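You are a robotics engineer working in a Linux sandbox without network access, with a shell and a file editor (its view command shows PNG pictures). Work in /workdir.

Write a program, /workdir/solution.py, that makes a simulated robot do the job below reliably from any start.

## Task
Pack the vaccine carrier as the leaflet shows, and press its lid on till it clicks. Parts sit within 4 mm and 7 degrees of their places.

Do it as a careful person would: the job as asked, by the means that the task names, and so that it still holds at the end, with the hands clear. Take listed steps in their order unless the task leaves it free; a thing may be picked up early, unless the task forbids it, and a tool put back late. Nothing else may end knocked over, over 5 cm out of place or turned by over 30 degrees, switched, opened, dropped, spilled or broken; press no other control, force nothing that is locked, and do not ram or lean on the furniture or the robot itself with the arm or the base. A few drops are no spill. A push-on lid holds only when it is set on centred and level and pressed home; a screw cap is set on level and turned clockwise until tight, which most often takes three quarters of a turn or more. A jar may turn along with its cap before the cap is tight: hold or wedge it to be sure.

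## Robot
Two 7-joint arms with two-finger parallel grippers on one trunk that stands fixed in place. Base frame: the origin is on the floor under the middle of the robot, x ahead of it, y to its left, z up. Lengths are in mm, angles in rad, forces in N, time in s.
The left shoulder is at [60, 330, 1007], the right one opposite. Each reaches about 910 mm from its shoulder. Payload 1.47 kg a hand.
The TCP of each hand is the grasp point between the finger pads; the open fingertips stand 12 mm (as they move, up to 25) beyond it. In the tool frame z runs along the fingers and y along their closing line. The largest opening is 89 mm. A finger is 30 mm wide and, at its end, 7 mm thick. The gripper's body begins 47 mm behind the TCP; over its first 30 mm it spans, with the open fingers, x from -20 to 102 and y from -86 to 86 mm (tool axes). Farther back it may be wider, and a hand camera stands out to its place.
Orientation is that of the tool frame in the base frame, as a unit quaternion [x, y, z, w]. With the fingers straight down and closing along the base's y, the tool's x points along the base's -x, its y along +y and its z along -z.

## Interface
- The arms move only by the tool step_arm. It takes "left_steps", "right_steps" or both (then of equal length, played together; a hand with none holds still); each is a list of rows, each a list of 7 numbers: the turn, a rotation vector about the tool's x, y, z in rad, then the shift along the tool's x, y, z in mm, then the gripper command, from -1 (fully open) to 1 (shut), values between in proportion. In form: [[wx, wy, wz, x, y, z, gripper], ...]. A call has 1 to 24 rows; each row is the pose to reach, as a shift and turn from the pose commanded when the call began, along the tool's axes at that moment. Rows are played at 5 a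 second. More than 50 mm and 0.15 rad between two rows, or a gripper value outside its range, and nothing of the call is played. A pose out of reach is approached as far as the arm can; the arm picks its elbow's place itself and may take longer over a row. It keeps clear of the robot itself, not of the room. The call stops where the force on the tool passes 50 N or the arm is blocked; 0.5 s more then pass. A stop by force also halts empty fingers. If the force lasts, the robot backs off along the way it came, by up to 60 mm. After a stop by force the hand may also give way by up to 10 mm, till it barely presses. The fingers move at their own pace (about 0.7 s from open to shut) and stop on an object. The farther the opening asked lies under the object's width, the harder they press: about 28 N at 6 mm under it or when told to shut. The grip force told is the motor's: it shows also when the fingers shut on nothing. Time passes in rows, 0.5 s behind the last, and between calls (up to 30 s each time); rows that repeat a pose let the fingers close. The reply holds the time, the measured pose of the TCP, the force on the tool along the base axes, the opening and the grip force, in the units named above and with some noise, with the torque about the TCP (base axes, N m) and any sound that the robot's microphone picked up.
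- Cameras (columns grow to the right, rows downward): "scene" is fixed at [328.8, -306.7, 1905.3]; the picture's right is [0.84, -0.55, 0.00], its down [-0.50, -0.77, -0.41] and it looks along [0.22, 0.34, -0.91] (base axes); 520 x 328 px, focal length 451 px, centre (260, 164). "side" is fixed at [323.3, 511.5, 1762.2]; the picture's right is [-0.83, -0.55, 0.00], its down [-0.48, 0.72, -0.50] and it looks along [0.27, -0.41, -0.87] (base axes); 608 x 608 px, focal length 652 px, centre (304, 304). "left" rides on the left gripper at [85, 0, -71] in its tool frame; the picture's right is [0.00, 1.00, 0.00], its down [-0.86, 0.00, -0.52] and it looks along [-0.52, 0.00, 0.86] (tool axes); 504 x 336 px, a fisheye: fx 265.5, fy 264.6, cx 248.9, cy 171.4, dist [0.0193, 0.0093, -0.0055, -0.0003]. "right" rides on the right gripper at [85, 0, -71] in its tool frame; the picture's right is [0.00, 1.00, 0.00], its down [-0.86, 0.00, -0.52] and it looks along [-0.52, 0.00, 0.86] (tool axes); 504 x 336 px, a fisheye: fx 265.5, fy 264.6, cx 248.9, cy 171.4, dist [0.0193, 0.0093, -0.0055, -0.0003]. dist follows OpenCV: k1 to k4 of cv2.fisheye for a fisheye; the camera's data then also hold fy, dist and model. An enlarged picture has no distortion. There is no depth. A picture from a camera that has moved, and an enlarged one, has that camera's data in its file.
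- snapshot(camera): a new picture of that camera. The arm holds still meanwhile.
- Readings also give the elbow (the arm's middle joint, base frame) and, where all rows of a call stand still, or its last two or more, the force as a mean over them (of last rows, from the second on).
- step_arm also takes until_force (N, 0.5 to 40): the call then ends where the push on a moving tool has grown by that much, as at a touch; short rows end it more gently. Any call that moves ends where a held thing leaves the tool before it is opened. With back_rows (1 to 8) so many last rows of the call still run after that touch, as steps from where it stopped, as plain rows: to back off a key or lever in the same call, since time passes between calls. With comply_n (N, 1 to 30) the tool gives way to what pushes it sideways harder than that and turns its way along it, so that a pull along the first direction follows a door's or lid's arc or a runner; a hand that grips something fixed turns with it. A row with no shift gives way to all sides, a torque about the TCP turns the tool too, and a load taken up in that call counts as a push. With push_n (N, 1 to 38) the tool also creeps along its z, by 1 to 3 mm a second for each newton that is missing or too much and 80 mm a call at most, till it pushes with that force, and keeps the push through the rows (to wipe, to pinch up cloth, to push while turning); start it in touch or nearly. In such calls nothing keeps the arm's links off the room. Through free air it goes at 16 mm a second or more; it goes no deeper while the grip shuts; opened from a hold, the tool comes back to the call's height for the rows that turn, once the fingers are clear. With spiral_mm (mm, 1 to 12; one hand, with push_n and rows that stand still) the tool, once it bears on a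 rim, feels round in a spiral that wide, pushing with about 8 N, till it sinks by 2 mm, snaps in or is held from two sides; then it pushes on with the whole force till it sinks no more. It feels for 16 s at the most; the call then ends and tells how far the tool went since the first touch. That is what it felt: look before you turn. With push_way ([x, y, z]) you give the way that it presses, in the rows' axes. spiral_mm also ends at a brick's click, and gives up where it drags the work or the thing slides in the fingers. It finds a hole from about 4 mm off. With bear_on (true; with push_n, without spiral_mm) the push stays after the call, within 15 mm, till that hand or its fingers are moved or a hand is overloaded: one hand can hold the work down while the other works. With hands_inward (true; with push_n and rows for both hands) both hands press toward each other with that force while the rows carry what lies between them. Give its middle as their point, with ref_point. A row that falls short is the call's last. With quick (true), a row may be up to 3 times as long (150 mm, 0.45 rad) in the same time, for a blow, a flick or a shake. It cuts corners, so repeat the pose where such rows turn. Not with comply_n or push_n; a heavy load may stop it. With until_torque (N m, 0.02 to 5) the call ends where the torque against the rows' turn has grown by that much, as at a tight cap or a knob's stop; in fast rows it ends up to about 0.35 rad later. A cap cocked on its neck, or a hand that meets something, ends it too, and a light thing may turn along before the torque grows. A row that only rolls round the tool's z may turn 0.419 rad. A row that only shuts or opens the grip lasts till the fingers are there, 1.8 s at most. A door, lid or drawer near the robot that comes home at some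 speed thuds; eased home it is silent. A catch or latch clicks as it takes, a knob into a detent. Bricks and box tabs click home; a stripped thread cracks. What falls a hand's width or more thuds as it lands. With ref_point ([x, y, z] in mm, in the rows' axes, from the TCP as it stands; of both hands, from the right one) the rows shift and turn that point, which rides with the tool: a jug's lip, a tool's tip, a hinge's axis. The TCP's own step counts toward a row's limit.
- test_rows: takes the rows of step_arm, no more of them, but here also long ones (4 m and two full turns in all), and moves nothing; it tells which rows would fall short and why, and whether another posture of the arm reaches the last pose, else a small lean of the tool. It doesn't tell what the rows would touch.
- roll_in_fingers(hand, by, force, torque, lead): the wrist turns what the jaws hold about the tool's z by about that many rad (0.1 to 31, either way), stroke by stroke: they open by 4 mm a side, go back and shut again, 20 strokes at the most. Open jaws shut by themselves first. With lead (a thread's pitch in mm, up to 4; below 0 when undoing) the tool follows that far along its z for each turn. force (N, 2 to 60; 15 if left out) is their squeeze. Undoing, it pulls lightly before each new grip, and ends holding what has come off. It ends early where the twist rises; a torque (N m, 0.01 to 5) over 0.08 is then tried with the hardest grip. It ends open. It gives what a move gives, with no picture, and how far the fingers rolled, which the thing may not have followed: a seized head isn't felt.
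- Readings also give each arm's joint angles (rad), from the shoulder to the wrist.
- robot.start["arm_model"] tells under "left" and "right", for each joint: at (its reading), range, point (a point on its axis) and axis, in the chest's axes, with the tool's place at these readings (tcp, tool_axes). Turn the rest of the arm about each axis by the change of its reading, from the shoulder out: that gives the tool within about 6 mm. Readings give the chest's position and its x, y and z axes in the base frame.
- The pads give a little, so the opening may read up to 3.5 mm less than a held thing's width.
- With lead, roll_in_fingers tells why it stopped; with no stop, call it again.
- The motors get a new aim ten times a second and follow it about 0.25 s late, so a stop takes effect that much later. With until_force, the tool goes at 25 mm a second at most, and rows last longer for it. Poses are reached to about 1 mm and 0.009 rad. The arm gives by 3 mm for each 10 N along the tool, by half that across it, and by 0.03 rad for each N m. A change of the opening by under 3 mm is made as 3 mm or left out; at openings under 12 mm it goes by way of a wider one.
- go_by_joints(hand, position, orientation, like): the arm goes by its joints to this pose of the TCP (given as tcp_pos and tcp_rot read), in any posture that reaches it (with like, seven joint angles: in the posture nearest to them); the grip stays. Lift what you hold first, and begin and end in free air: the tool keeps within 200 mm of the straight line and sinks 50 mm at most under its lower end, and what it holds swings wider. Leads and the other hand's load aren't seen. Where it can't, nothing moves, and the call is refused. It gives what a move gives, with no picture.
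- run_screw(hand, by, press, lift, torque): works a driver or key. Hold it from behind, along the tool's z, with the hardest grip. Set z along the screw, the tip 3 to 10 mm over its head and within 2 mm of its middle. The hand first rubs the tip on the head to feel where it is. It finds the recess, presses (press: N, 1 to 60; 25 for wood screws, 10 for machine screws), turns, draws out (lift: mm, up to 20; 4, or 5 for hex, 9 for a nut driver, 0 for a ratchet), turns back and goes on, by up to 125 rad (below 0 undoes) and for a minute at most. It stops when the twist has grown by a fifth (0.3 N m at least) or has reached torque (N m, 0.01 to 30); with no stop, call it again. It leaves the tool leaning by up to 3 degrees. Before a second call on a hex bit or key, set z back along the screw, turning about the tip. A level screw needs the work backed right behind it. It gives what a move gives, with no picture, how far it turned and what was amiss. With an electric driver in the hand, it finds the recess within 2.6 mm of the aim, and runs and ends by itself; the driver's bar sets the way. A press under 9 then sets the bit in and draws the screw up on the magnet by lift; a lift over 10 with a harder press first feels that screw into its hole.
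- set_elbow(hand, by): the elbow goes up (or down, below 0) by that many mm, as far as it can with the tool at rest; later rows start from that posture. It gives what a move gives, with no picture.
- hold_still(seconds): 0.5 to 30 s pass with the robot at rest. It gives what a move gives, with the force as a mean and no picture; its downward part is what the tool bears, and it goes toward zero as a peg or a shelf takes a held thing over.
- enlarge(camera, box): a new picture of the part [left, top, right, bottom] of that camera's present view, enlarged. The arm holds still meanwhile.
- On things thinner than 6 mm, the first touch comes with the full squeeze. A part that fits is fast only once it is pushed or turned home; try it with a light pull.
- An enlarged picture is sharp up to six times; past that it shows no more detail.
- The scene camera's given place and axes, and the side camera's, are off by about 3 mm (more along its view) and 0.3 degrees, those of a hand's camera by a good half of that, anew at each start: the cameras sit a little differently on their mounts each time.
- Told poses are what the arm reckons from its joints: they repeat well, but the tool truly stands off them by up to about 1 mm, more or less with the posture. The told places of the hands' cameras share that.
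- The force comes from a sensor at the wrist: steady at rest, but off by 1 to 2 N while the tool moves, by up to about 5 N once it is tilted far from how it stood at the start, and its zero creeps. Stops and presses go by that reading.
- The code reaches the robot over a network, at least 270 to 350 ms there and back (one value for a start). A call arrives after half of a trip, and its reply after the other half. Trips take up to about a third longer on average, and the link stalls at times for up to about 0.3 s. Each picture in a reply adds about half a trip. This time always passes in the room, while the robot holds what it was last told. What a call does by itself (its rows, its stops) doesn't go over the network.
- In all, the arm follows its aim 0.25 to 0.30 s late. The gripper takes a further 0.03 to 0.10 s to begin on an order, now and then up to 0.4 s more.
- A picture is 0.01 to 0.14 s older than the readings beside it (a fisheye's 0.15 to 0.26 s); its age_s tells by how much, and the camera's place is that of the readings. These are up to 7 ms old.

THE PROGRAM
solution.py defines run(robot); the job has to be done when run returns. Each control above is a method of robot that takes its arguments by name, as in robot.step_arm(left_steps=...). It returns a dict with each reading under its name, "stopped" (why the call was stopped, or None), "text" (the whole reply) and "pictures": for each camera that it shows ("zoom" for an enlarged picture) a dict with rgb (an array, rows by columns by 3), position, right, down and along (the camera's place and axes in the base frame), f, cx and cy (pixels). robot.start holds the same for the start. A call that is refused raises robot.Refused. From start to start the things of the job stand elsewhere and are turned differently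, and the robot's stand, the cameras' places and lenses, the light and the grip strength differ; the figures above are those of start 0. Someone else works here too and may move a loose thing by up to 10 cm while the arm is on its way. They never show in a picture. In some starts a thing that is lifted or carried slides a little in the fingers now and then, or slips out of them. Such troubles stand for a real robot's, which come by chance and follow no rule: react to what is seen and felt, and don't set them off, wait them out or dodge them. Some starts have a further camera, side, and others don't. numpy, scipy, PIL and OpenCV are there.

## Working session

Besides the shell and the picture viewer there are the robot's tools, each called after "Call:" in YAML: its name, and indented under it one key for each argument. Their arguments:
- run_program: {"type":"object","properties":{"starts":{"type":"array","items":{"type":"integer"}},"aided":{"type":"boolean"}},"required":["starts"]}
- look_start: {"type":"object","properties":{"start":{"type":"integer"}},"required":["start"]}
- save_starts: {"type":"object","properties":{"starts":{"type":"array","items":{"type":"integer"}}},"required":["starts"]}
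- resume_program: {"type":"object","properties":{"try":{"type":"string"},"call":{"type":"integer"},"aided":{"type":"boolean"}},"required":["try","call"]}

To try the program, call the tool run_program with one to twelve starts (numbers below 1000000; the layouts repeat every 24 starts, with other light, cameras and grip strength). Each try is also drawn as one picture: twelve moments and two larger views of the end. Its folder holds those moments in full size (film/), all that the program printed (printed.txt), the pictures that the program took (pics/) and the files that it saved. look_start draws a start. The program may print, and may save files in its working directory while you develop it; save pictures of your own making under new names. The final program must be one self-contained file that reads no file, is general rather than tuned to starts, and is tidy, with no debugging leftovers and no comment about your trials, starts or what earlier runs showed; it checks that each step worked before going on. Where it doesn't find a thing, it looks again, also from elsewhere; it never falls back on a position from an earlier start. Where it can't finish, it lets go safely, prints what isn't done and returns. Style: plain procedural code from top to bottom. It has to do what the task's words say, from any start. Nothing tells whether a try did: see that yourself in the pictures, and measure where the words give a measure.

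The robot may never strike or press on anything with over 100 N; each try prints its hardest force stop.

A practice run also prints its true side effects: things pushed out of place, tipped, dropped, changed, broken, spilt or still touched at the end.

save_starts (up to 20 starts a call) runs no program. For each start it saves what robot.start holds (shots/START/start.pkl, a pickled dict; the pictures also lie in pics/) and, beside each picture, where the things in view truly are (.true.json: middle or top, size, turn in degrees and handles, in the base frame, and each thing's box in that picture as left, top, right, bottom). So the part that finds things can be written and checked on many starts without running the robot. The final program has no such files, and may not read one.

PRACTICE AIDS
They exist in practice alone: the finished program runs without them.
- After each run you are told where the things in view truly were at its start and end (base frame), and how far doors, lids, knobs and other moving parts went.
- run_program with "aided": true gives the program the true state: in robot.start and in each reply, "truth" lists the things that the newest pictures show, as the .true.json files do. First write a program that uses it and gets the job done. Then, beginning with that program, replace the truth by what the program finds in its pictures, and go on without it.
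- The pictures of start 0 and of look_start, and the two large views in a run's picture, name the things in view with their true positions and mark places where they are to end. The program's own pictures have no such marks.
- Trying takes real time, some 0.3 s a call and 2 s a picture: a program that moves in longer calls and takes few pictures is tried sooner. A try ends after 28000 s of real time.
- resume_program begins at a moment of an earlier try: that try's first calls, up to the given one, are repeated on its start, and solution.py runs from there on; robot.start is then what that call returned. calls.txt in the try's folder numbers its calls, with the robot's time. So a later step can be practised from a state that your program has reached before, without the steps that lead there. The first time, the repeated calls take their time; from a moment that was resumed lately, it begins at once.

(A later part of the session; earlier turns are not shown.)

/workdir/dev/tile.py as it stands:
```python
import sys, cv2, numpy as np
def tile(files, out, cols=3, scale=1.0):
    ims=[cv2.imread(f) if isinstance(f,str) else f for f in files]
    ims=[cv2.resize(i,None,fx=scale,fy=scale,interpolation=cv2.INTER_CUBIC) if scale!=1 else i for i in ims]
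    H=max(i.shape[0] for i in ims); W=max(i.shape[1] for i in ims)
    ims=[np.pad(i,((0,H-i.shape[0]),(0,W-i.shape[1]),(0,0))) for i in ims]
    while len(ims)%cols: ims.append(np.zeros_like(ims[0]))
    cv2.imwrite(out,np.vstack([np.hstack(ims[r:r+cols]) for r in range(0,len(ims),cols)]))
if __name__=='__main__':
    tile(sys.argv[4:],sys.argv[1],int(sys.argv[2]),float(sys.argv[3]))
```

```bash
cd /workdir && sed -n 1,330p dev/main.py
```

```text
"""Packs the vaccine carrier as the leaflet shows and presses its lid on.

Things are found with the hand cameras: a colour search gives a rough place, and the
outline of a simple model is then fitted to the picture. Poses are 4 x 4 matrices in the
base frame (mm); a thing's origin is the middle of its underside.
"""
from collections import namedtuple

import cv2
import numpy as np
from scipy.ndimage import gaussian_filter1d, maximum_filter
from scipy.spatial.transform import Rotation

rad = np.radians
inv = np.linalg.inv

# ------------------------------------------------------------------ robot and table

SHOULDER = {'left': np.array([60.0, 330.0, 1007.0]), 'right': np.array([60.0, -330.0, 1007.0])}
ARM_LENGTH, WRIST_OFFSET, HAND_LENGTH = 648.7, 76.0, 247.0
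CAMERA_IN_TOOL = np.array([85.0, 0.0, -71.0])
CAMERA_LEAN = rad(31)       # with the tool leaning this far its camera looks straight down
FINGERTIP = 25.0            # beyond the TCP, with the jaws nearly shut
OPEN = 88.8
TABLE = 740.0
TRAVEL = 975.0              # height of the empty hand on its way
WORK_X = 590.0              # with the carrier this near, all of its slots are in reach
LIFT = 30.0                 # a thing is lifted this far before the grip on it is checked
CLEAR = 136.0               # above the carrier's foot, a carried thing clears all that is in it
TRIES = 6

# ------------------------------------------------------------------ the things

# Mix of red, green and blue that falls on leaving a paint, and the least fall that counts.
PAINT = {
    'blue': ((-1, 0, 1), 18),
    'white': ((1, 0, -1), 25),
    'pale': ((-1, 0.7, 0.3), 7),
    'orange': ((1, -0.5, -0.5), 18),
    'purple': ((0, -1, 1), 10),
    'yellow': ((0, 1, -1), 14),
    'dark': ((-0.33, -0.34, -0.33), 14),
}

# A rounded block: half length and width, corner radius, heights, edge radius, where it stands.
Solid = namedtuple('Solid', 'paint a b corner bottom top edge centres', defaults=[[(0, 0)]])
VIALS = [(x, y) for x in (-27.2, 0, 27.2) for y in (-27.2, 0, 27.2) if x or y]
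SOLIDS = {
    'carrier': [Solid('blue', 93.9, 93.9, 11.7, 0, 105.4, 11.7), Solid('white', 80.65, 80.65, 0.5, 99, 108, 0)],
    'pack': [Solid('pale', 46.6, 10.85, 4.1, 0.8, 105.1, 4.1), Solid('blue', 6.9, 6.9, 6.9, 105.6, 105.8, 0)],
    'holder': [Solid('orange', 39.2, 39.2, 0.5, 0, 20.6, 0), Solid('purple', 6.05, 6.05, 6.05, 36.5, 37.6, 0, VIALS)],
    'logger': [Solid('yellow', 9.1, 9.1, 9.1, 0, 55, 2.5), Solid('dark', 5.8, 5.8, 5.8, 54.3, 54.4, 0)],
    'foam': [Solid('dark', 45.6, 45.6, 0.5, 0, 9, 0)],
    'lid': [Solid('blue', 94.7, 94.7, 12.5, 0, 41.7, 7), Solid('white', 45.4, 11.2, 5.7, 40.3, 63.9, 5.7)],
    'fingers': [Solid('dark', 14.7, 3.85, 0, -24, 10.8, 0, [(0, 48.25), (0, -48.25)])],
}
SYMMETRY = {'carrier': 4, 'pack': 2, 'holder': 4, 'logger': 24, 'foam': 4, 'lid': 2}

# Width in the jaws, height of the top, how far below it the fingertips go, ways to take it.
Hold = namedtuple('Hold', 'width top depth ways')
HOLD = {
    'carrier': Hold(22, 108, 24, 2),
    'pack': Hold(22, 104, 42, 2),
    'holder': Hold(28.4, 60, 19, 8),
    'logger': Hold(18.7, 55, 34, 24),
    'foam': Hold(21, 24, 12.5, 4),
    'lid': Hold(22, 64, 21, 2),
}
NEAR_WALL = -83.0

# Heights above a part's seat: where it enters, what stops the fingertips, where it may be let go.
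Seat = namedtuple('Seat', 'entry ledge release')
SEAT = {
    'pack': Seat(88, 88, 36),
    'holder': Seat(80, 0, 6),
    'logger': Seat(38, 38, 25),
    'foam': Seat(24, 0, 5),
    'lid': Seat(24, 0, 6),
}
SLOT_OFFSET, FLOOR, TUBE_FLOOR, WELL_TOP = 59.2, 20.0, 22.0, 100.0

# How far a fit may stray from its guess: shifts in mm, then turns in rad.
STANDING = (20, 20, 6, 1e-4, 1e-4, 0.2)
LEANING = (20, 20, 6, 0.01, 0.01, 0.2)
HELD = (3, 3, 6, 0.012, 0.012, 0.1)
CELL = 2.0

now = {}


# ------------------------------------------------------------------ poses

def wrap(angle, period=2 * np.pi):
    return (angle + period / 2) % period - period / 2


def about_z(angle):
    return Rotation.from_euler('z', angle).as_matrix()


def frame(position, axes=np.eye(3)):
    pose = np.eye(4)
    pose[:3, :3], pose[:3, 3] = axes, position
    return pose


def raised(pose, by):
    return frame([0, 0, by]) @ pose


def yaw(pose):
    return np.arctan2(pose[1, 0], pose[0, 0])


def upright(pose):
    return frame(pose[:3, 3], about_z(yaw(pose)))


def apart(a, b):
    """Distance between two poses as seen from above."""
    return np.linalg.norm(a[:2, 3] - b[:2, 3])


def tool_axes(side, lean):
    """Fingers down with the camera toward `side`, the tips then swung that way by `lean`."""
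    return about_z(side) @ Rotation.from_euler('y', -lean).as_matrix() @ np.diag([1.0, -1.0, -1.0])


def heading(tool):
    return np.arctan2(tool[0, 1], -tool[1, 1])


def tip_height(tool):
    return tool[2, 3] + FINGERTIP * tool[2, 2] - 15 * abs(tool[2, 0])


# ------------------------------------------------------------------ pictures

def camera_axes(picture):
    return np.array([picture['right'], picture['down'], picture['along']])


def project(picture, points):
    x, y, z = np.moveaxis((points - picture['position']) @ camera_axes(picture).T, -1, 0)
    if picture.get('model') == 'fisheye':
        radius = np.hypot(x, y) + 1e-9
        angle = np.arctan2(radius, z)
        scale = angle * np.polyval([*picture['dist'][::-1], 1], angle ** 2) / radius
    else:
        scale = 1 / np.maximum(z, 1)
    return picture['cx'] + picture['f'] * x * scale, picture['cy'] + picture.get('fy', picture['f']) * y * scale


def sample(picture, image, points):
    """The image's values where the points show; nan outside it."""
    u, v = project(picture, points)
    return cv2.remap(image, np.float32(u - 0.5), np.float32(v - 0.5), cv2.INTER_LINEAR, borderValue=(np.nan,) * 4)


def section(solid, grow):
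    angles = rad(np.add.outer([0, 90, 180, 270], np.linspace(0, 90, 7))).ravel()
    signs = np.repeat([(1, 1), (-1, 1), (-1, -1), (1, -1)], 7, axis=0)
    corners = signs * (solid.a - solid.corner, solid.b - solid.corner)
    return corners + max(solid.corner + grow, 0) * np.c_[np.cos(angles), np.sin(angles)]


def surfaces(solid, pose):
    """Points on each copy of the solid, for a thing at that pose."""
    rings = []
    for angle in rad([0, 22.5, 45, 67.5, 90]):
        ring = section(solid, solid.edge * (np.cos(angle) - 1))
        rise = solid.edge * (1 - np.sin(angle))
        rings += [np.c_[ring, np.full(len(ring), z)] for z in (solid.bottom + rise, solid.top - rise)]
    return [(np.vstack(rings) + (*centre, 0)) @ pose[:3, :3].T + pose[:3, 3] for centre in solid.centres]


def silhouette(picture, points):
    """Evenly spaced points on a convex body's outline, with their outward normals."""
    local = (points - picture['position']) @ camera_axes(picture).T
    flat = np.float32(local[:, :2] / np.maximum(local[:, 2:], 1))
    hull = points[cv2.convexHull(flat, returnPoints=False)[:, 0]]
    rays = hull - picture['position']
    rays /= np.linalg.norm(rays, axis=1, keepdims=True)
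    normals = np.cross(np.roll(rays, -1, axis=0), rays)
    arcs = np.linalg.norm(normals, axis=1) + 1e-12
    ends = np.cumsum(arcs)
    marks = np.arange(0, ends[-1], 0.008)
    k = np.searchsorted(ends, marks)
    share = ((ends[k] - marks) / arcs[k])[:, None]
    return hull[k] * share + np.roll(hull, -1, axis=0)[k] * (1 - share), normals[k] / arcs[k, None]


def edges(picture, kind, pose, reach):
    """Outline points in view, their normals, how far out the real edge lies (or nan), mm per pixel."""
    image = np.float32(picture['rgb'])
    found = []
    for solid in SOLIDS[kind]:
        mix, least = PAINT[solid.paint]
        points, normals = map(np.vstack, zip(*(silhouette(picture, body) for body in surfaces(solid, pose))))
        pixel = np.linalg.norm(points - picture['position'], axis=1) / picture['f']
        count = int(reach / np.median(pixel)) + 5
        steps = np.arange(-count, count + 1)
        profile = sample(picture, image, points[:, None] + np.outer(pixel, steps)[..., None] * normals[:, None]) @ mix
        fall = np.nan_to_num(-5 * gaussian_filter1d(profile, 1.3, order=1, axis=1, truncate=3))
        peak = (fall > least) & (fall >= np.roll(fall, 1, axis=1)) & (fall > np.roll(fall, -1, axis=1))
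        peak[:, :2] = peak[:, -2:] = False
        k = np.argmax(peak * np.sqrt(np.abs(fall)) / (1 + (2 * steps / count) ** 2), axis=1)
        rows = np.arange(len(k))
        before, at, after = fall[rows, k - 1], fall[rows, k], fall[rows, k + 1]
        offset = (steps[k] + 0.5 * (after - before) / np.maximum(2 * at - before - after, 1e-6)) * pixel
        offset[~peak[rows, k]] = np.nan
        seen = np.isfinite(profile[:, count])
        found.append((points[seen], normals[seen], offset[seen], pixel[seen]))
    return [np.concatenate(column) for column in zip(*found)]


def fit(picture, kind, guess, spread):
    """The pose near the guess whose outline matches the picture, and the share of it that does."""
    pose, moved = guess, np.zeros(6)
    prior = np.diag(1 / np.square(spread))
    pivot = np.array([0, 0, SOLIDS[kind][0].top])
    for reach in (9, 6, 4, 2.5, 1.5, 1.5):
        points, normals, offset, pixel = edges(picture, kind, pose, reach)
        hit = np.isfinite(offset)
        if hit.sum() < 10:
            return guess, 0.0
        normals, offset = normals[hit] @ pose[:3, :3], offset[hit]
        rates = np.c_[normals, np.cross((points[hit] - pose[:3, 3]) @ pose[:3, :3] - pivot, normals)]
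        step = np.zeros(6)
        for scale in reach * np.array([1, 0.6, 0.4, 0.3, 0.25]):
            weighted = rates.T * 0.5 / (1 + ((offset - rates @ step) / scale) ** 2) ** 2
            step = np.linalg.solve(weighted @ rates + prior, weighted @ offset - prior @ moved)
        moved += step
        pose = pose @ frame(pivot + step[:3], Rotation.from_rotvec(step[3:]).as_matrix()) @ frame(-pivot)
    return pose, np.sum(np.abs(offset - rates @ step) < 0.3 + 0.8 * pixel[hit]) / len(hit)


def match(picture, kind, guesses, spread, least):
    """The best fit from any of the guesses, or None if too little of its outline shows."""
    pose, share = max((fit(picture, kind, guess, spread) for guess in guesses), key=lambda result: result[1])
    return pose if share >= least else None


def ramp(value, zero, one):
    return np.clip((value - zero) / (one - zero), 0, 1)


def paints(picture):
    """How much each pixel looks like each paint, taking the grey surroundings as the reference."""
    image = np.float32(picture['rgb'])
    grey = (np.ptp(image, axis=2) < 0.15 * image.max(axis=2)) & (image.min(axis=2) > 50)
    if grey.sum() > 500:
        image *= 100 / np.median(image[grey], axis=0)
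    r, g, b = np.moveaxis(image, 2, 0)
    blue = ramp((b - r) / (b + r + 10), 0.18, 0.34) * ramp(b - g, 5, 15)
    orange = ramp((r - g) / (r + g + 10), 0.15, 0.28)
    return {
        'blue': blue,
        'white': 1 - blue,
        'pale': ramp(g - r, 2, 13) * ramp(b - g, -12, -2) * (1 - blue),
        'orange': orange,
        'purple': ramp(b - g, 4, 16) * ramp(r - g, -4, 4),
        'yellow': ramp((g - b) / (g + b + 10), 0.18, 0.35) * ramp(r - g, -5, 5) * (1 - orange),
        'dark': ramp(image.max(axis=2), 88, 62),
    }


def stencil(solid, turn, grow, size):
    mask = np.zeros((2 * size + 1, 2 * size + 1), np.uint8)
    for centre in solid.centres:
        points = (section(solid, grow) + centre) @ about_z(turn)[:2, :2].T
        cv2.fillPoly(mask, [np.int32(np.round((points / CELL + size) * 16))], 1, shift=4)
    return np.float32(mask)


def search(picture, kind, floor):
    """The upright things of this kind that stand at about that height, the clearest first."""
    solids, colours = SOLIDS[kind], paints(picture)
    x, y = np.meshgrid(np.arange(380, 960, CELL), picture['position'][1] + np.arange(-500, 500, CELL))
    tops = [np.nan_to_num(sample(picture, colours[s.paint], np.dstack([x, y, np.full_like(x, floor + s.top)])))
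            for s in solids]
    size = int(1.42 * solids[0].a / CELL) + 5
    turns = [0.0] if kind == 'logger' else np.arange(0, 2 * np.pi / SYMMETRY[kind], rad(6))
    scores = np.ones((len(turns), *x.shape), np.float32)
    for score, turn in zip(scores, turns):
        faces = [stencil(solid, turn, -1.5, size) for solid in solids]
        for n, (solid, top) in enumerate(zip(solids, tops)):
            inside = faces[n] * (1 - sum(faces[n + 1:]))
            around = stencil(solid, turn, 7, size) - stencil(solid, turn, 1, size)
            contrast = cv2.filter2D(top, -1, inside / inside.sum() - around / around.sum())
            score *= np.clip(contrast, 0, 1) ** (1 / len(solids))
    best = scores.max(axis=0) * (x > 460) * (x < 880)
    peaks = sorted(map(tuple, np.argwhere((best == maximum_filter(best, 15)) & (best > 0.3))), key=lambda p: -best[p])
    found = []
    for p in peaks[:10]:
        guess = frame([x[p], y[p], floor], about_z(turns[scores[:, p[0], p[1]].argmax()]))
        pose, share = fit(picture, kind, guess, STANDING)
        if share > 0.45 and share * best[p] > 0.24 and abs(pose[2, 3] - floor) < 15:
            found.append((share * best[p], pose))
    poses = [pose for _, pose in sorted(found, key=lambda entry: -entry[0])]
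    return [pose for n, pose in enumerate(poses) if all(apart(pose, other) > 20 for other in poses[:n])]


# ------------------------------------------------------------------ moving the arms

def call(control, **arguments):
    reply = getattr(now['robot'], control)(**arguments)
    if 'left_tcp_pos' in reply:
        now['reading'] = reply
    if reply.get('heard'):
        now['heard'] += ' ' + str(reply['heard'])
    return reply


def tcp(hand, reading=None):
    reading = reading or now['reading']
    return frame(reading[hand + '_tcp_pos'], Rotation.from_quat(reading[hand + '_tcp_rot']).as_matrix())


def wrist(hand, tool):
    return tool[:3, 3] - HAND_LENGTH * tool[:3, 2] - SHOULDER[hand]


def bearing(hand, tool):
    x, y, _ = wrist(hand, tool)
    return np.arctan2(y, x)


def roll(hand, tool):
    """The camera's side, counted from the arm's direction; the last joint can't pass half a turn."""
```

```bash
cd /workdir && sed -n 330,800p dev/main.py
```

```text
    """The camera's side, counted from the arm's direction; the last joint can't pass half a turn."""
    return wrap(heading(tool) - bearing(hand, tool))


def slack(hand, tool):
    """How much farther the arm could stretch with the tool at this pose."""
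    arm = wrist(hand, tool)
    along = arm @ tool[:3, 2]
    return ARM_LENGTH - np.hypot(along, np.sqrt(arm @ arm - along ** 2) - WRIST_OFFSET)


def within_reach(hand, tool, margin):
    tool = tool.copy()
    for _ in range(40):
        short = margin - slack(hand, tool)
        if short < 0.1:
            break
        tool[:3, 3] -= short * about_z(bearing(hand, tool))[:, 0]
    return tool


def move(hand, goal, step=35.0, **guards):
    """Goes straight to the goal, `step` mm a row. Returns why it stopped short, or None."""
    start, goal = tcp(hand), within_reach(hand, goal, 2)
    first, last = (bearing(hand, tool) + roll(hand, tool) for tool in (start, goal))
    level = about_z(-first) @ start[:3, :3]
    swing = Rotation.from_matrix(level.T @ about_z(-last) @ goal[:3, :3]).as_rotvec()
    shift = goal[:3, 3] - start[:3, 3]
    count = int(max(np.linalg.norm(shift) / step, (abs(last - first) + np.linalg.norm(swing)) / 0.125)) + 1
    path = []
    for t in np.arange(1, count + 1) / count:
        axes = about_z(first + t * (last - first)) @ level @ Rotation.from_rotvec(t * swing).as_matrix()
        path.append(within_reach(hand, frame(start[:3, 3] + t * shift, axes), 2))
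    for n in range(0, count, 24):
        steps = [inv(tcp(hand)) @ pose for pose in path[n:n + 24]]
        rows = [[*Rotation.from_matrix(s[:3, :3]).as_rotvec(), *s[:3, 3], now['jaws'][hand]] for s in steps]
        stopped = call('step_arm', **{hand + '_steps': np.array(rows).tolist()}, **guards)['stopped']
        if stopped:
            return stopped
    return None


def stay(hand, rows, **guards):
    return call('step_arm', **{hand + '_steps': [[0, 0, 0, 0, 0, 0, now['jaws'][hand]]] * rows}, **guards)


def aim_jaws(hand, width):
    """Sets the opening that the jaws take with the next move."""
    now['jaws'][hand] = float(np.clip(1 - 2 * width / OPEN, -1, 1))


def set_jaws(hand, width):
    aim_jaws(hand, width)
    stay(hand, 2)


def holds(hand, kind):
    squash = 14 if kind == 'foam' else 4
    return now['jaws'][hand] == 1 and -squash < now['reading'][hand + '_width'] - HOLD[kind].width < 4


def rise(hand):
    """Draws the empty hand straight up to its travelling height."""
    for height, step in ((min(tcp(hand)[2, 3] + 50, TRAVEL), 15), (TRAVEL, 35)):
        if tcp(hand)[2, 3] < height - 3:
            move(hand, raised(tcp(hand), height - tcp(hand)[2, 3]), step)


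def rest_pose(hand):
    return frame([520, np.sign(SHOULDER[hand][1]) * 450, 1020], tool_axes(0, rad(15)))


def park(hand):
    if apart(tcp(hand), rest_pose(hand)) > 20:
        rise(hand)
        move(hand, rest_pose(hand))


def use(hand):
    park('right' if hand == 'left' else 'left')


def unwind(hand):
    """Brings the arm by its joints to rest, with the camera in front and the wrist unwound."""
    pose = rest_pose(hand)
    turn = np.sign(SHOULDER[hand][1]) * bearing(hand, pose)
    call('go_by_joints', hand=hand, position=pose[:3, 3].tolist(),
         orientation=Rotation.from_matrix(pose[:3, :3]).as_quat().tolist(),
         like=[-float(turn), 0.5, 0, 1.5, 0, 1.0, -float(turn)])


# ------------------------------------------------------------------ looking

def photo(hand, kind=None, pose=None, margin=15):
    """A picture from the hand's camera: all of its view, or enlarged around a thing."""
    if kind is None:
        picture = call('snapshot', camera=hand)['pictures'][hand]
    else:
        start = now['robot'].start
        lens = start['pictures'][hand]
        pose = tcp(hand, start) @ inv(tcp(hand)) @ pose
        u, v = project(lens, np.vstack([body for solid in SOLIDS[kind] for body in surfaces(solid, pose)]))
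        border = margin * lens['f'] / np.linalg.norm(pose[:3, 3] - lens['position']) + 10
        rows, columns = lens['rgb'].shape[:2]
        left, top = np.clip([u.min() - border, v.min() - border], (50, 0), (columns - 140, rows - 90))
        right, bottom = np.clip([u.max() + border, v.max() + border], (left + 90, top + 90), (columns - 50, rows))
        picture = call('enlarge', camera=hand, box=[int(left), int(top), int(right), int(bottom)])['pictures']['zoom']
    return dict(picture, position=picture['position'] + tcp(hand)[:3, :3] @ now['mount'].get(hand, np.zeros(3)))


def look_down(hand, x, y, z):
    """Puts the camera there, looking straight down. The first time, the open fingers show how it is mounted."""
    use(hand)
    rise(hand)
    axes = tool_axes(0, CAMERA_LEAN)
    aim_jaws(hand, OPEN)
    move(hand, within_reach(hand, frame([x, y, z] - axes @ CAMERA_IN_TOOL, axes), 10))
    if hand not in now['mount']:
        stay(hand, 2)
        fingers = match(photo(hand, 'fingers', tcp(hand), 8), 'fingers', [tcp(hand)], (5, 5, 5, 1e-4, 1e-4, 1e-4), 0.45)
        if fingers is not None:
            now['mount'][hand] = -(inv(tcp(hand)) @ fingers)[:3, 3]


def nearer_hand(y):
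    return 'left' if y > 0 else 'right'


def locate(kind, near_y):
    """All things of this kind on the table, looking from one place after another till some show."""
    for x, y in [(650, near_y)] + sorted([(x, y) for x in (680, 560) for y in (-420, -150, 150, 420)],
                                         key=lambda spot: abs(spot[1] - near_y)):
        hand = nearer_hand(y)
        look_down(hand, x, y, 1130)
        found = search(photo(hand), kind, TABLE + (0 if kind == 'carrier' else 4))
        if kind != 'carrier':
            found = [pose for pose in found if np.abs((inv(now['carrier']) @ pose)[:2, 3]).max() > 100]
        if found:
            return found
    return []


def facing_robot(carrier):
    """The same carrier, with its y axis on the side that points away from the robot."""
    return frame(carrier[:3, 3], about_z(wrap(yaw(carrier), np.pi / 2) - np.pi / 2))


def sight_carrier(picture):
    """Notes where the carrier stands now. False if the picture doesn't show it."""
    carrier = match(picture, 'carrier', [now['carrier']], STANDING, 0.4)
    if carrier is None or apart(carrier, now['carrier']) > 8:
        carrier = next(iter(search(picture, 'carrier', TABLE)), carrier)
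    if carrier is not None:
        now['carrier'] = facing_robot(carrier)
    return carrier is not None


def find_carrier():
    found = locate('carrier', now['carrier'][1, 3] if 'carrier' in now else -20)
    if found:
        now['carrier'] = facing_robot(found[0])
    return bool(found)


def inspect(hand, kind, seat):
    """The pose of the part in or over its seat, or None if there is none."""
    for dx, dy in ((0, 0), (-25, 25), (25, -25)):
        x, y, z = now['carrier'][:3, 3]
        look_down(hand, x + dx, y + dy, z + (380 if kind == 'lid' else 335))
        picture = photo(hand, 'carrier', now['carrier'], 25)
        if kind != 'lid' and not sight_carrier(picture):
            find_carrier()
            continue
        goal = now['carrier'] @ seat
        if kind in ('holder', 'logger'):
            picture = photo(hand, kind, goal, 30)
        guesses = [raised(goal, height) for height in np.arange(0, SEAT[kind].entry + 20, 12)]
        part = match(picture, kind, guesses, LEANING, 0.4)
        if part is not None:
            return part
    return None


def seated(kind, part, seat):
    error = inv(now['carrier'] @ seat) @ part
    turned = 0 if kind == 'logger' else abs(wrap(yaw(error), 2 * np.pi / SYMMETRY[kind]))
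    return np.linalg.norm(error[:2, 3]) < (8 if kind == 'lid' else 3.5) and abs(error[2, 3]) < 5 and turned < rad(6)


def in_hand(hand, kind, grip):
    """The tool's pose in the frame of the thing it holds, as the camera shows it, or None."""
    if not holds(hand, kind):
        return None
    expected = tcp(hand) @ inv(grip)
    guesses = [raised(expected, -slide) for slide in np.arange(0, HOLD[kind].top - tip_height(grip), 6)] or [expected]
    part = match(photo(hand, kind, expected), kind, guesses, HELD, 0.3)
    return None if part is None else inv(part) @ tcp(hand)


# ------------------------------------------------------------------ handling

def plan(kind, part, goal):
    """The hand, its grip and the turn of the goal that stay best within reach, and the slack left."""
    hold, options = HOLD[kind], []
    for lean in rad(np.arange(0, 1 if kind == 'carrier' else 36, 5)):
        for way in range(hold.ways):
            axes = tool_axes(2 * np.pi * way / hold.ways, lean)
            tips = [0, NEAR_WALL if kind == 'carrier' else 0, hold.top - hold.depth + 15 * np.sin(lean)]
            grip = frame(tips - FINGERTIP * axes[:, 2], axes)
            over = 20 if goal[2, 3] < TABLE + 12 else now['carrier'][2, 3] + CLEAR - goal[2, 3]
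            for hand in SHOULDER:
                def strain(poses):
                    spare = min(slack(hand, pose @ grip) for pose in poses)
                    twist = max(abs(roll(hand, pose @ grip)) for pose in poses)
                    return spare, 0.2 * twist + 100 * (twist > rad(150))
                spare_here, twist_here = strain([part, raised(part, 40)])
                for n in range(1 if kind == 'carrier' else SYMMETRY[kind]):
                    turn = frame(0, about_z(2 * np.pi * n / SYMMETRY[kind]))
                    spare_there, twist_there = strain([goal @ turn, raised(goal @ turn, over)])
                    spare = min(spare_here, spare_there)
                    cost = 4 * lean + 0.5 * max(0, 15 - spare) - spare / 500 + twist_here + twist_there
                    options.append((cost, hand, grip, turn, spare))
    return min(options, key=lambda option: option[0])[1:]


def grasp(hand, kind, part, grip):
    """Closes the fingers on a standing thing, looking again on the way down. Returns its pose, or None."""
    hold = HOLD[kind]
    use(hand)
    rise(hand)
    aim_jaws(hand, hold.width + 18)
    move(hand, raised(part @ grip, max(TRAVEL - (part @ grip)[2, 3], hold.depth + 30)))
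    move(hand, raised(part @ grip, hold.depth + 14), 20, until_force=8)
    for lowered in (False, True):
        seen = match(photo(hand, kind, part), kind, [part], LEANING if kind == 'pack' else STANDING, 0.3)
        if seen is None or apart(seen, part) > (5 if lowered else 12):
            return None
        part = frame(seen[:3, 3], part[:3, :3]) if kind == 'logger' else upright(seen)
        if not lowered:
            move(hand, raised(part @ grip, hold.depth + 6), 8, until_force=6)
            if move(hand, part @ grip, 4, until_force=6):
                move(hand, raised(tcp(hand), 1.5))
    if tip_height(inv(part) @ tcp(hand)) > hold.top - 0.45 * hold.depth:
        return None
    set_jaws(hand, 0)
    if not holds(hand, kind):
        set_jaws(hand, hold.width + 18)
        return None
    return part


def let_go(hand, kind):
    set_jaws(hand, HOLD[kind].width + 9)
    rise(hand)


def set_down(hand, kind, part, grip):
    """Stands the held thing back where it was taken."""
    if apart(tcp(hand), part @ grip) > 15:
        height = now['carrier'][2, 3] + CLEAR + 10
        move(hand, raised(tcp(hand), height - (tcp(hand) @ inv(grip))[2, 3]), 20)
        move(hand, raised(part @ grip, height - part[2, 3]), 25)
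        move(hand, raised(part @ grip, LIFT + 10), 20, until_force=6)
    move(hand, raised(part @ grip, -3), 3, until_force=5)
    let_go(hand, kind)


def drag(kind, part, goal):
    """Slides a standing thing over the table."""
    hand, grip, turn, _ = plan(kind, part, goal)
    taken = grasp(hand, kind, part, grip)
    if taken is not None:
        shift = goal @ inv(part)
        move(hand, raised(shift @ tcp(hand), 1), 6, until_force=25)
        let_go(hand, kind)
    return taken is not None


def bring_carrier():
    """Finds the carrier, and pulls it near and square by its front wall if it stands otherwise."""
    for _ in range(4):
        if not find_carrier():
            return False
        carrier = now['carrier']
        if abs(carrier[0, 3] - WORK_X) < 15 and abs(wrap(yaw(carrier) + np.pi / 2)) < rad(8):
            break
        drag('carrier', carrier, frame([WORK_X, *carrier[1:3, 3]], about_z(-np.pi / 2)))
    return True


def next_pack(goal):
    """The nearest ice pack. If the one behind it is out of reach, the rack is first drawn a little nearer."""
    for _ in range(3):
        packs = sorted(locate('pack', -260), key=lambda pose: pose[0, 3])
        if len(packs) < 2 or now['rack drawn'] or plan('pack', packs[1], packs[1])[3] > 8:
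            break
        toward = packs[0][:3, 1] * -np.sign(packs[0][0, 1])
        for by in range(10, 45, 4):
            pulled = frame(by * toward) @ packs[1]
            if plan('pack', pulled, pulled)[3] > 14:
                break
        now['rack drawn'] = drag('pack', packs[0], frame(by * toward) @ packs[0])
    return packs[0] if packs else None


def insert(hand, kind, seat, grip):
    """Lowers the held part into its seat. Returns whether it got there, and the grip as last seen."""
    entry, ledge, release = SEAT[kind]
    high = CLEAR - seat[2, 3]
    move(hand, raised(tcp(hand), now['carrier'][2, 3] + CLEAR + 8 - (tcp(hand) @ inv(grip))[2, 3]), 25)
    for _ in range(4):
        if not holds(hand, kind):
            break
        for height in sorted({high + 8, min(high, entry + 8)}, reverse=True):
            for _ in range(3):
                aim = raised(now['carrier'] @ seat @ grip, height)
                move(hand, aim, 25, **({'until_force': 5} if height < high else {}))
                seen = in_hand(hand, kind, grip)
                grip = grip if seen is None else seen
                if not holds(hand, kind) or (kind != 'lid' and not sight_carrier(photo(hand))):
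                    return False, grip
                if np.linalg.norm((raised(now['carrier'] @ seat @ grip, height) - aim)[:3, 3]) < 6:
                    break
        goal = now['carrier'] @ seat @ grip
        if slack(hand, raised(goal, entry)) < 1:
            break
        move(hand, raised(goal, entry + 5), 5, until_force=5)
        lowest = max(-4, ledge + 1.5 - tip_height(grip)) if ledge else -4
        if not move(hand, raised(goal, max(entry - 8, lowest)), 2, until_force=5):
            move(hand, raised(goal, lowest), 4 if lowest > -4 else 3, until_force=5)
        if holds(hand, kind) and tcp(hand)[2, 3] - goal[2, 3] < release:
            return True, grip
        move(hand, raised(tcp(hand), goal[2, 3] + high + 8 - tcp(hand)[2, 3]), 10)
    return False, grip


def press_lid(hand):
    """Presses the lid down by its handle till it clicks."""
    for _ in range(3):
        if 'snap' in now['heard']:
            break
        stay(hand, 12, push_n=38, push_way=(-tcp(hand)[2, :3]).tolist())


def transfer(kind, part, seat):
    """One try at taking the part to its seat. Returns the hand if the part left its place in it."""
    hand, grip, turn, _ = plan(kind, part, now['carrier'] @ seat)
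    part = grasp(hand, kind, part, grip)
    if part is None:
        return None
    grip = inv(part) @ tcp(hand)
    move(hand, raised(tcp(hand), LIFT), 8)
    held = in_hand(hand, kind, grip)
    if not holds(hand, kind):
        let_go(hand, kind)
        return None
    if held is None or tip_height(held) > HOLD[kind].top - 0.6 * HOLD[kind].depth:
        set_down(hand, kind, part, grip)
        return None
    now['heard'] = ''
    arrived, held = insert(hand, kind, seat @ turn, held)
    if arrived and kind == 'lid':
        press_lid(hand)
    if arrived or not holds(hand, kind):
        let_go(hand, kind)
    else:
        set_down(hand, kind, part, held)
    return hand


def fit_part(kind, seat):
    """Puts one part in its seat (a pose in the carrier's frame). Returns how it sits there, or None."""
    part = None
    for _ in range(TRIES):
        if part is None and kind == 'pack':
            part = next_pack(now['carrier'] @ seat)
        elif part is None:
            part = next(iter(locate(kind, now['carrier'][1, 3] + 300)), None)
        if part is None:
            return None
        hand, part = transfer(kind, upright(part), seat), None
        if hand:
            part = inspect(hand, kind, seat)
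            if part is not None and seated(kind, part, seat) and (kind != 'lid' or 'snap' in now['heard']):
                return inv(now['carrier']) @ part
    return None


# ------------------------------------------------------------------ the job

def slot(side):
    return frame(about_z(side) @ [SLOT_OFFSET, 0, FLOOR], about_z(side + np.pi / 2))


def pack_carrier(steps):
    """Works through the steps, striking off each one that is done."""
    for hand in SHOULDER:
        unwind(hand)
    if not bring_carrier():
        return
    while steps:
        _, kind, seat = steps[0]
        if kind == 'logger':
            seat = frame([*now['tube'], FLOOR + TUBE_FLOOR])
        sits = fit_part(kind, seat)
        if sits is None:
            return
        if kind == 'holder':
            now['tube'] = sits[:2, 3]
        steps.pop(0)


def run(robot):
    now.clear()
    now.update({'robot': robot, 'reading': robot.start, 'jaws': {'left': -1.0, 'right': -1.0},
                'mount': {}, 'heard': '', 'rack drawn': False})
    steps = [
        ('back ice pack', 'pack', slot(np.pi / 2)),
        ('right ice pack', 'pack', slot(0)),
        ('left ice pack', 'pack', slot(np.pi)),
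        ('front ice pack', 'pack', slot(-np.pi / 2)),
        ('vial holder', 'holder', frame([0, 0, FLOOR])),
        ('temperature logger', 'logger', None),
        ('foam pad', 'foam', frame([0, 0, WELL_TOP])),
        ('lid', 'lid', frame([0, 0, WELL_TOP])),
    ]
    pack_carrier(steps)
    for hand in SHOULDER:
        park(hand)
    print('Not done: ' + ', '.join(step[0] for step in steps) if steps else 'The carrier is packed and its lid clicked home.')
```

```bash
cd /workdir && cat dev/hook.py dev/mk.sh dev/show.py
```

```text
# ================= development logging (not part of the final program) =================
import pickle as _pk, traceback as _tb
_N = dict(carrier='vaccine carrier', pack='ice pack', holder='vial holder', logger='temperature logger', foam='foam pad', lid='carrier lid')
_S = dict(n=0, truth=[], depth=0, pics=[], old=[])
def _log(*a): print(f"[{_S['n']} t={now['reading']['t']:.0f}]" + '  ' * _S['depth'], *a, file=_S['f'], flush=True)
def _true(kind, P):
    c = [t for t in _S['truth'] if t['name'] == _N.get(kind)]
    if not c: return ''
    mid = (P @ [0, 0, HOLD[kind].top / 2, 1])[:3]
    t = min(c, key=lambda t: np.linalg.norm(np.array(t['centre']) - mid))
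    return f"ERR {(mid - t['centre']).round(1).tolist()} yaw {np.degrees(wrap(yaw(P) - rad(t['yaw']), 2 * np.pi / SYMMETRY[kind])):.1f} ttilt {t['tilt']}"
def _fmt(P): return 'None' if P is None else f"{P[:3, 3].round(1).tolist()} yaw {np.degrees(yaw(P)):.1f} tilt {np.degrees(np.arccos(min(1, abs(P[2, 2])))):.1f}"
_call = call
def call(control, **kw):
    r = _call(control, **kw); _S['n'] += 1
    if r.get('truth'):
        _S['truth'] = r['truth']
        cur = [(t['name'], np.array(t['centre']), t['yaw'], t['tilt']) for t in r['truth'] if 'shirt' not in t['name'] and 'yaw' in t]
        for n, c, y, ti in cur:
            same = [np.linalg.norm(c - o[1]) for o in _S['old'] if o[0] == n]
            if same and min(same) > 3.5 and not [h for h in SHOULDER if now['jaws'][h] == 1 and np.linalg.norm(tcp(h)[:3, 3] - c) < 130]: _log('MOVED', n, round(min(same)), 'to', c.tolist(), y, ti)
        _S['old'] = cur + [o for o in _S['old'] if o[0] not in [c[0] for c in cur]]
    if r.get('stopped'): _log('STOP', r['stopped'][:90], [(r[h + '_tcp_pos'], r[h + '_contact_force']) for h in SHOULDER if h + '_steps' in kw])
    if r.get('heard'): _log('HEARD', r['heard'])
    return r
_photo = photo
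def photo(*a, **k):
    p = _photo(*a, **k); p['n'] = _S['n']; p['truth'] = _S['truth']; p['tcp'] = tcp(a[0]); p['fits'] = []; _S['pics'].append(p); return p
def match(picture, kind, guesses, spread, least):
    pose, share = max((fit(picture, kind, guess, spread) for guess in guesses), key=lambda result: result[1])
    picture['fits'].append(dict(kind=kind, guesses=guesses, spread=spread, pose=pose, share=share, who=_tb.extract_stack()[-2].name))
    _log('match', _tb.extract_stack()[-2].name, kind, 'q %.2f' % share, 'FAIL' if share < least else '', _fmt(pose), _true(kind, pose) if kind in _N else '')
    return pose if share >= least else None
_search = search
def search(picture, kind, floor):
    r = _search(picture, kind, floor); picture['fits'].append(dict(kind=kind, floor=floor, who='search'))
    _log('search', kind, len(r), *[_fmt(P) + ' ' + _true(kind, P) + ';' for P in r]); return r
def _wrap(name, tell):
    f = globals()[name]
    def g(*a, **k):
        _log('>', name, *[x for x in a if isinstance(x, str)]); _S['depth'] += 1
        try: r = f(*a, **k)
        finally: _S['depth'] -= 1
        _log('<', name, tell(r, *a)); return r
    globals()[name] = g
_plan = plan
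def plan(kind, part, goal):
    r = _plan(kind, part, goal); _log('plan', kind, r[0], 'lean %.0f slack %.1f' % (np.degrees(np.arcsin(r[1][2, 0])), r[3]), 'head', np.degrees([heading(part @ r[1]), heading(goal @ r[2] @ r[1])]).round().tolist()); return r
_in_hand = in_hand
def in_hand(hand, kind, grip):
    r = _in_hand(hand, kind, grip)
    _log('in_hand', 'None' if r is None else 'change ' + _fmt(inv(grip) @ grip @ grip @ inv(r)) + ' depth %.1f' % (HOLD[kind].top - tip_height(r)), 'w', now['reading'][hand + '_width'], 'gf', now['reading'][hand + '_grip_force']); return r
_wrap('grasp', lambda r, *a: _fmt(r)); _wrap('set_down', lambda r, *a: ''); _wrap('drag', lambda r, *a: r)
_wrap('insert', lambda r, hand, kind, seat, grip: f"{r[0]} rel {_fmt(inv(now['carrier'] @ seat) @ tcp(hand) @ inv(r[1]))}")
_wrap('inspect', lambda r, hand, kind, seat: 'None' if r is None else f"{seated(kind, r, seat)} rel {_fmt(inv(now['carrier'] @ seat) @ r)}")
_wrap('fit_part', lambda r, *a: 'FAILED' if r is None else 'ok'); _wrap('press_lid', lambda r, *a: now['heard'])
_run = run
def run(robot):
    _S['f'] = open('log.txt', 'w')
    try: _run(robot)
    except Exception: _log('EXCEPTION', _tb.format_exc()); raise
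    finally:
        _log('END mounts', {h: m.round(1).tolist() for h, m in now['mount'].items()})
        _pk.dump(_S['pics'], open('pics.pkl', 'wb'))
cd /workdir && cat dev/main.py dev/hook.py > solution.py && python -c "import solution"
import sys,pickle; sys.path.insert(0,'/workdir/dev')
from main import *
from tile import tile
def draw(pic,fits,sc=2,gain=1.0):
    im=cv2.resize(np.clip(pic['rgb'][...,::-1]*gain,0,255).astype(np.uint8),None,fx=sc,fy=sc,interpolation=cv2.INTER_CUBIC)
    for kind,pose in fits:
        p,n,o,px=edges(pic,kind,pose,1.5)[:4]; u,v=project(pic,p)
        for a,b,o in zip(u,v,o):
            c=(0,0,255) if not np.isfinite(o) else (0,255,0) if abs(o)<0.3 else (0,255,255) if o>0 else (255,0,255)
            cv2.circle(im,(int(a*sc*8),int(b*sc*8)),8,c,-1,cv2.LINE_AA,3)
    cv2.putText(im,str(pic['n']),(8,30),0,1,(0,255,255),2)
    return im
if __name__=='__main__':
    P={p['n']:p for p in pickle.load(open(f'/workdir/runs/{sys.argv[1]}/pics.pkl','rb'))}
    ims=[draw(P[int(n)],[(f['kind'],f['pose']) for f in P[int(n)]['fits'] if 'pose' in f],gain=1.3) for n in sys.argv[4:]]
    tile(ims,'/workdir/pics/t.png',int(sys.argv[2]),float(sys.argv[3]))
```

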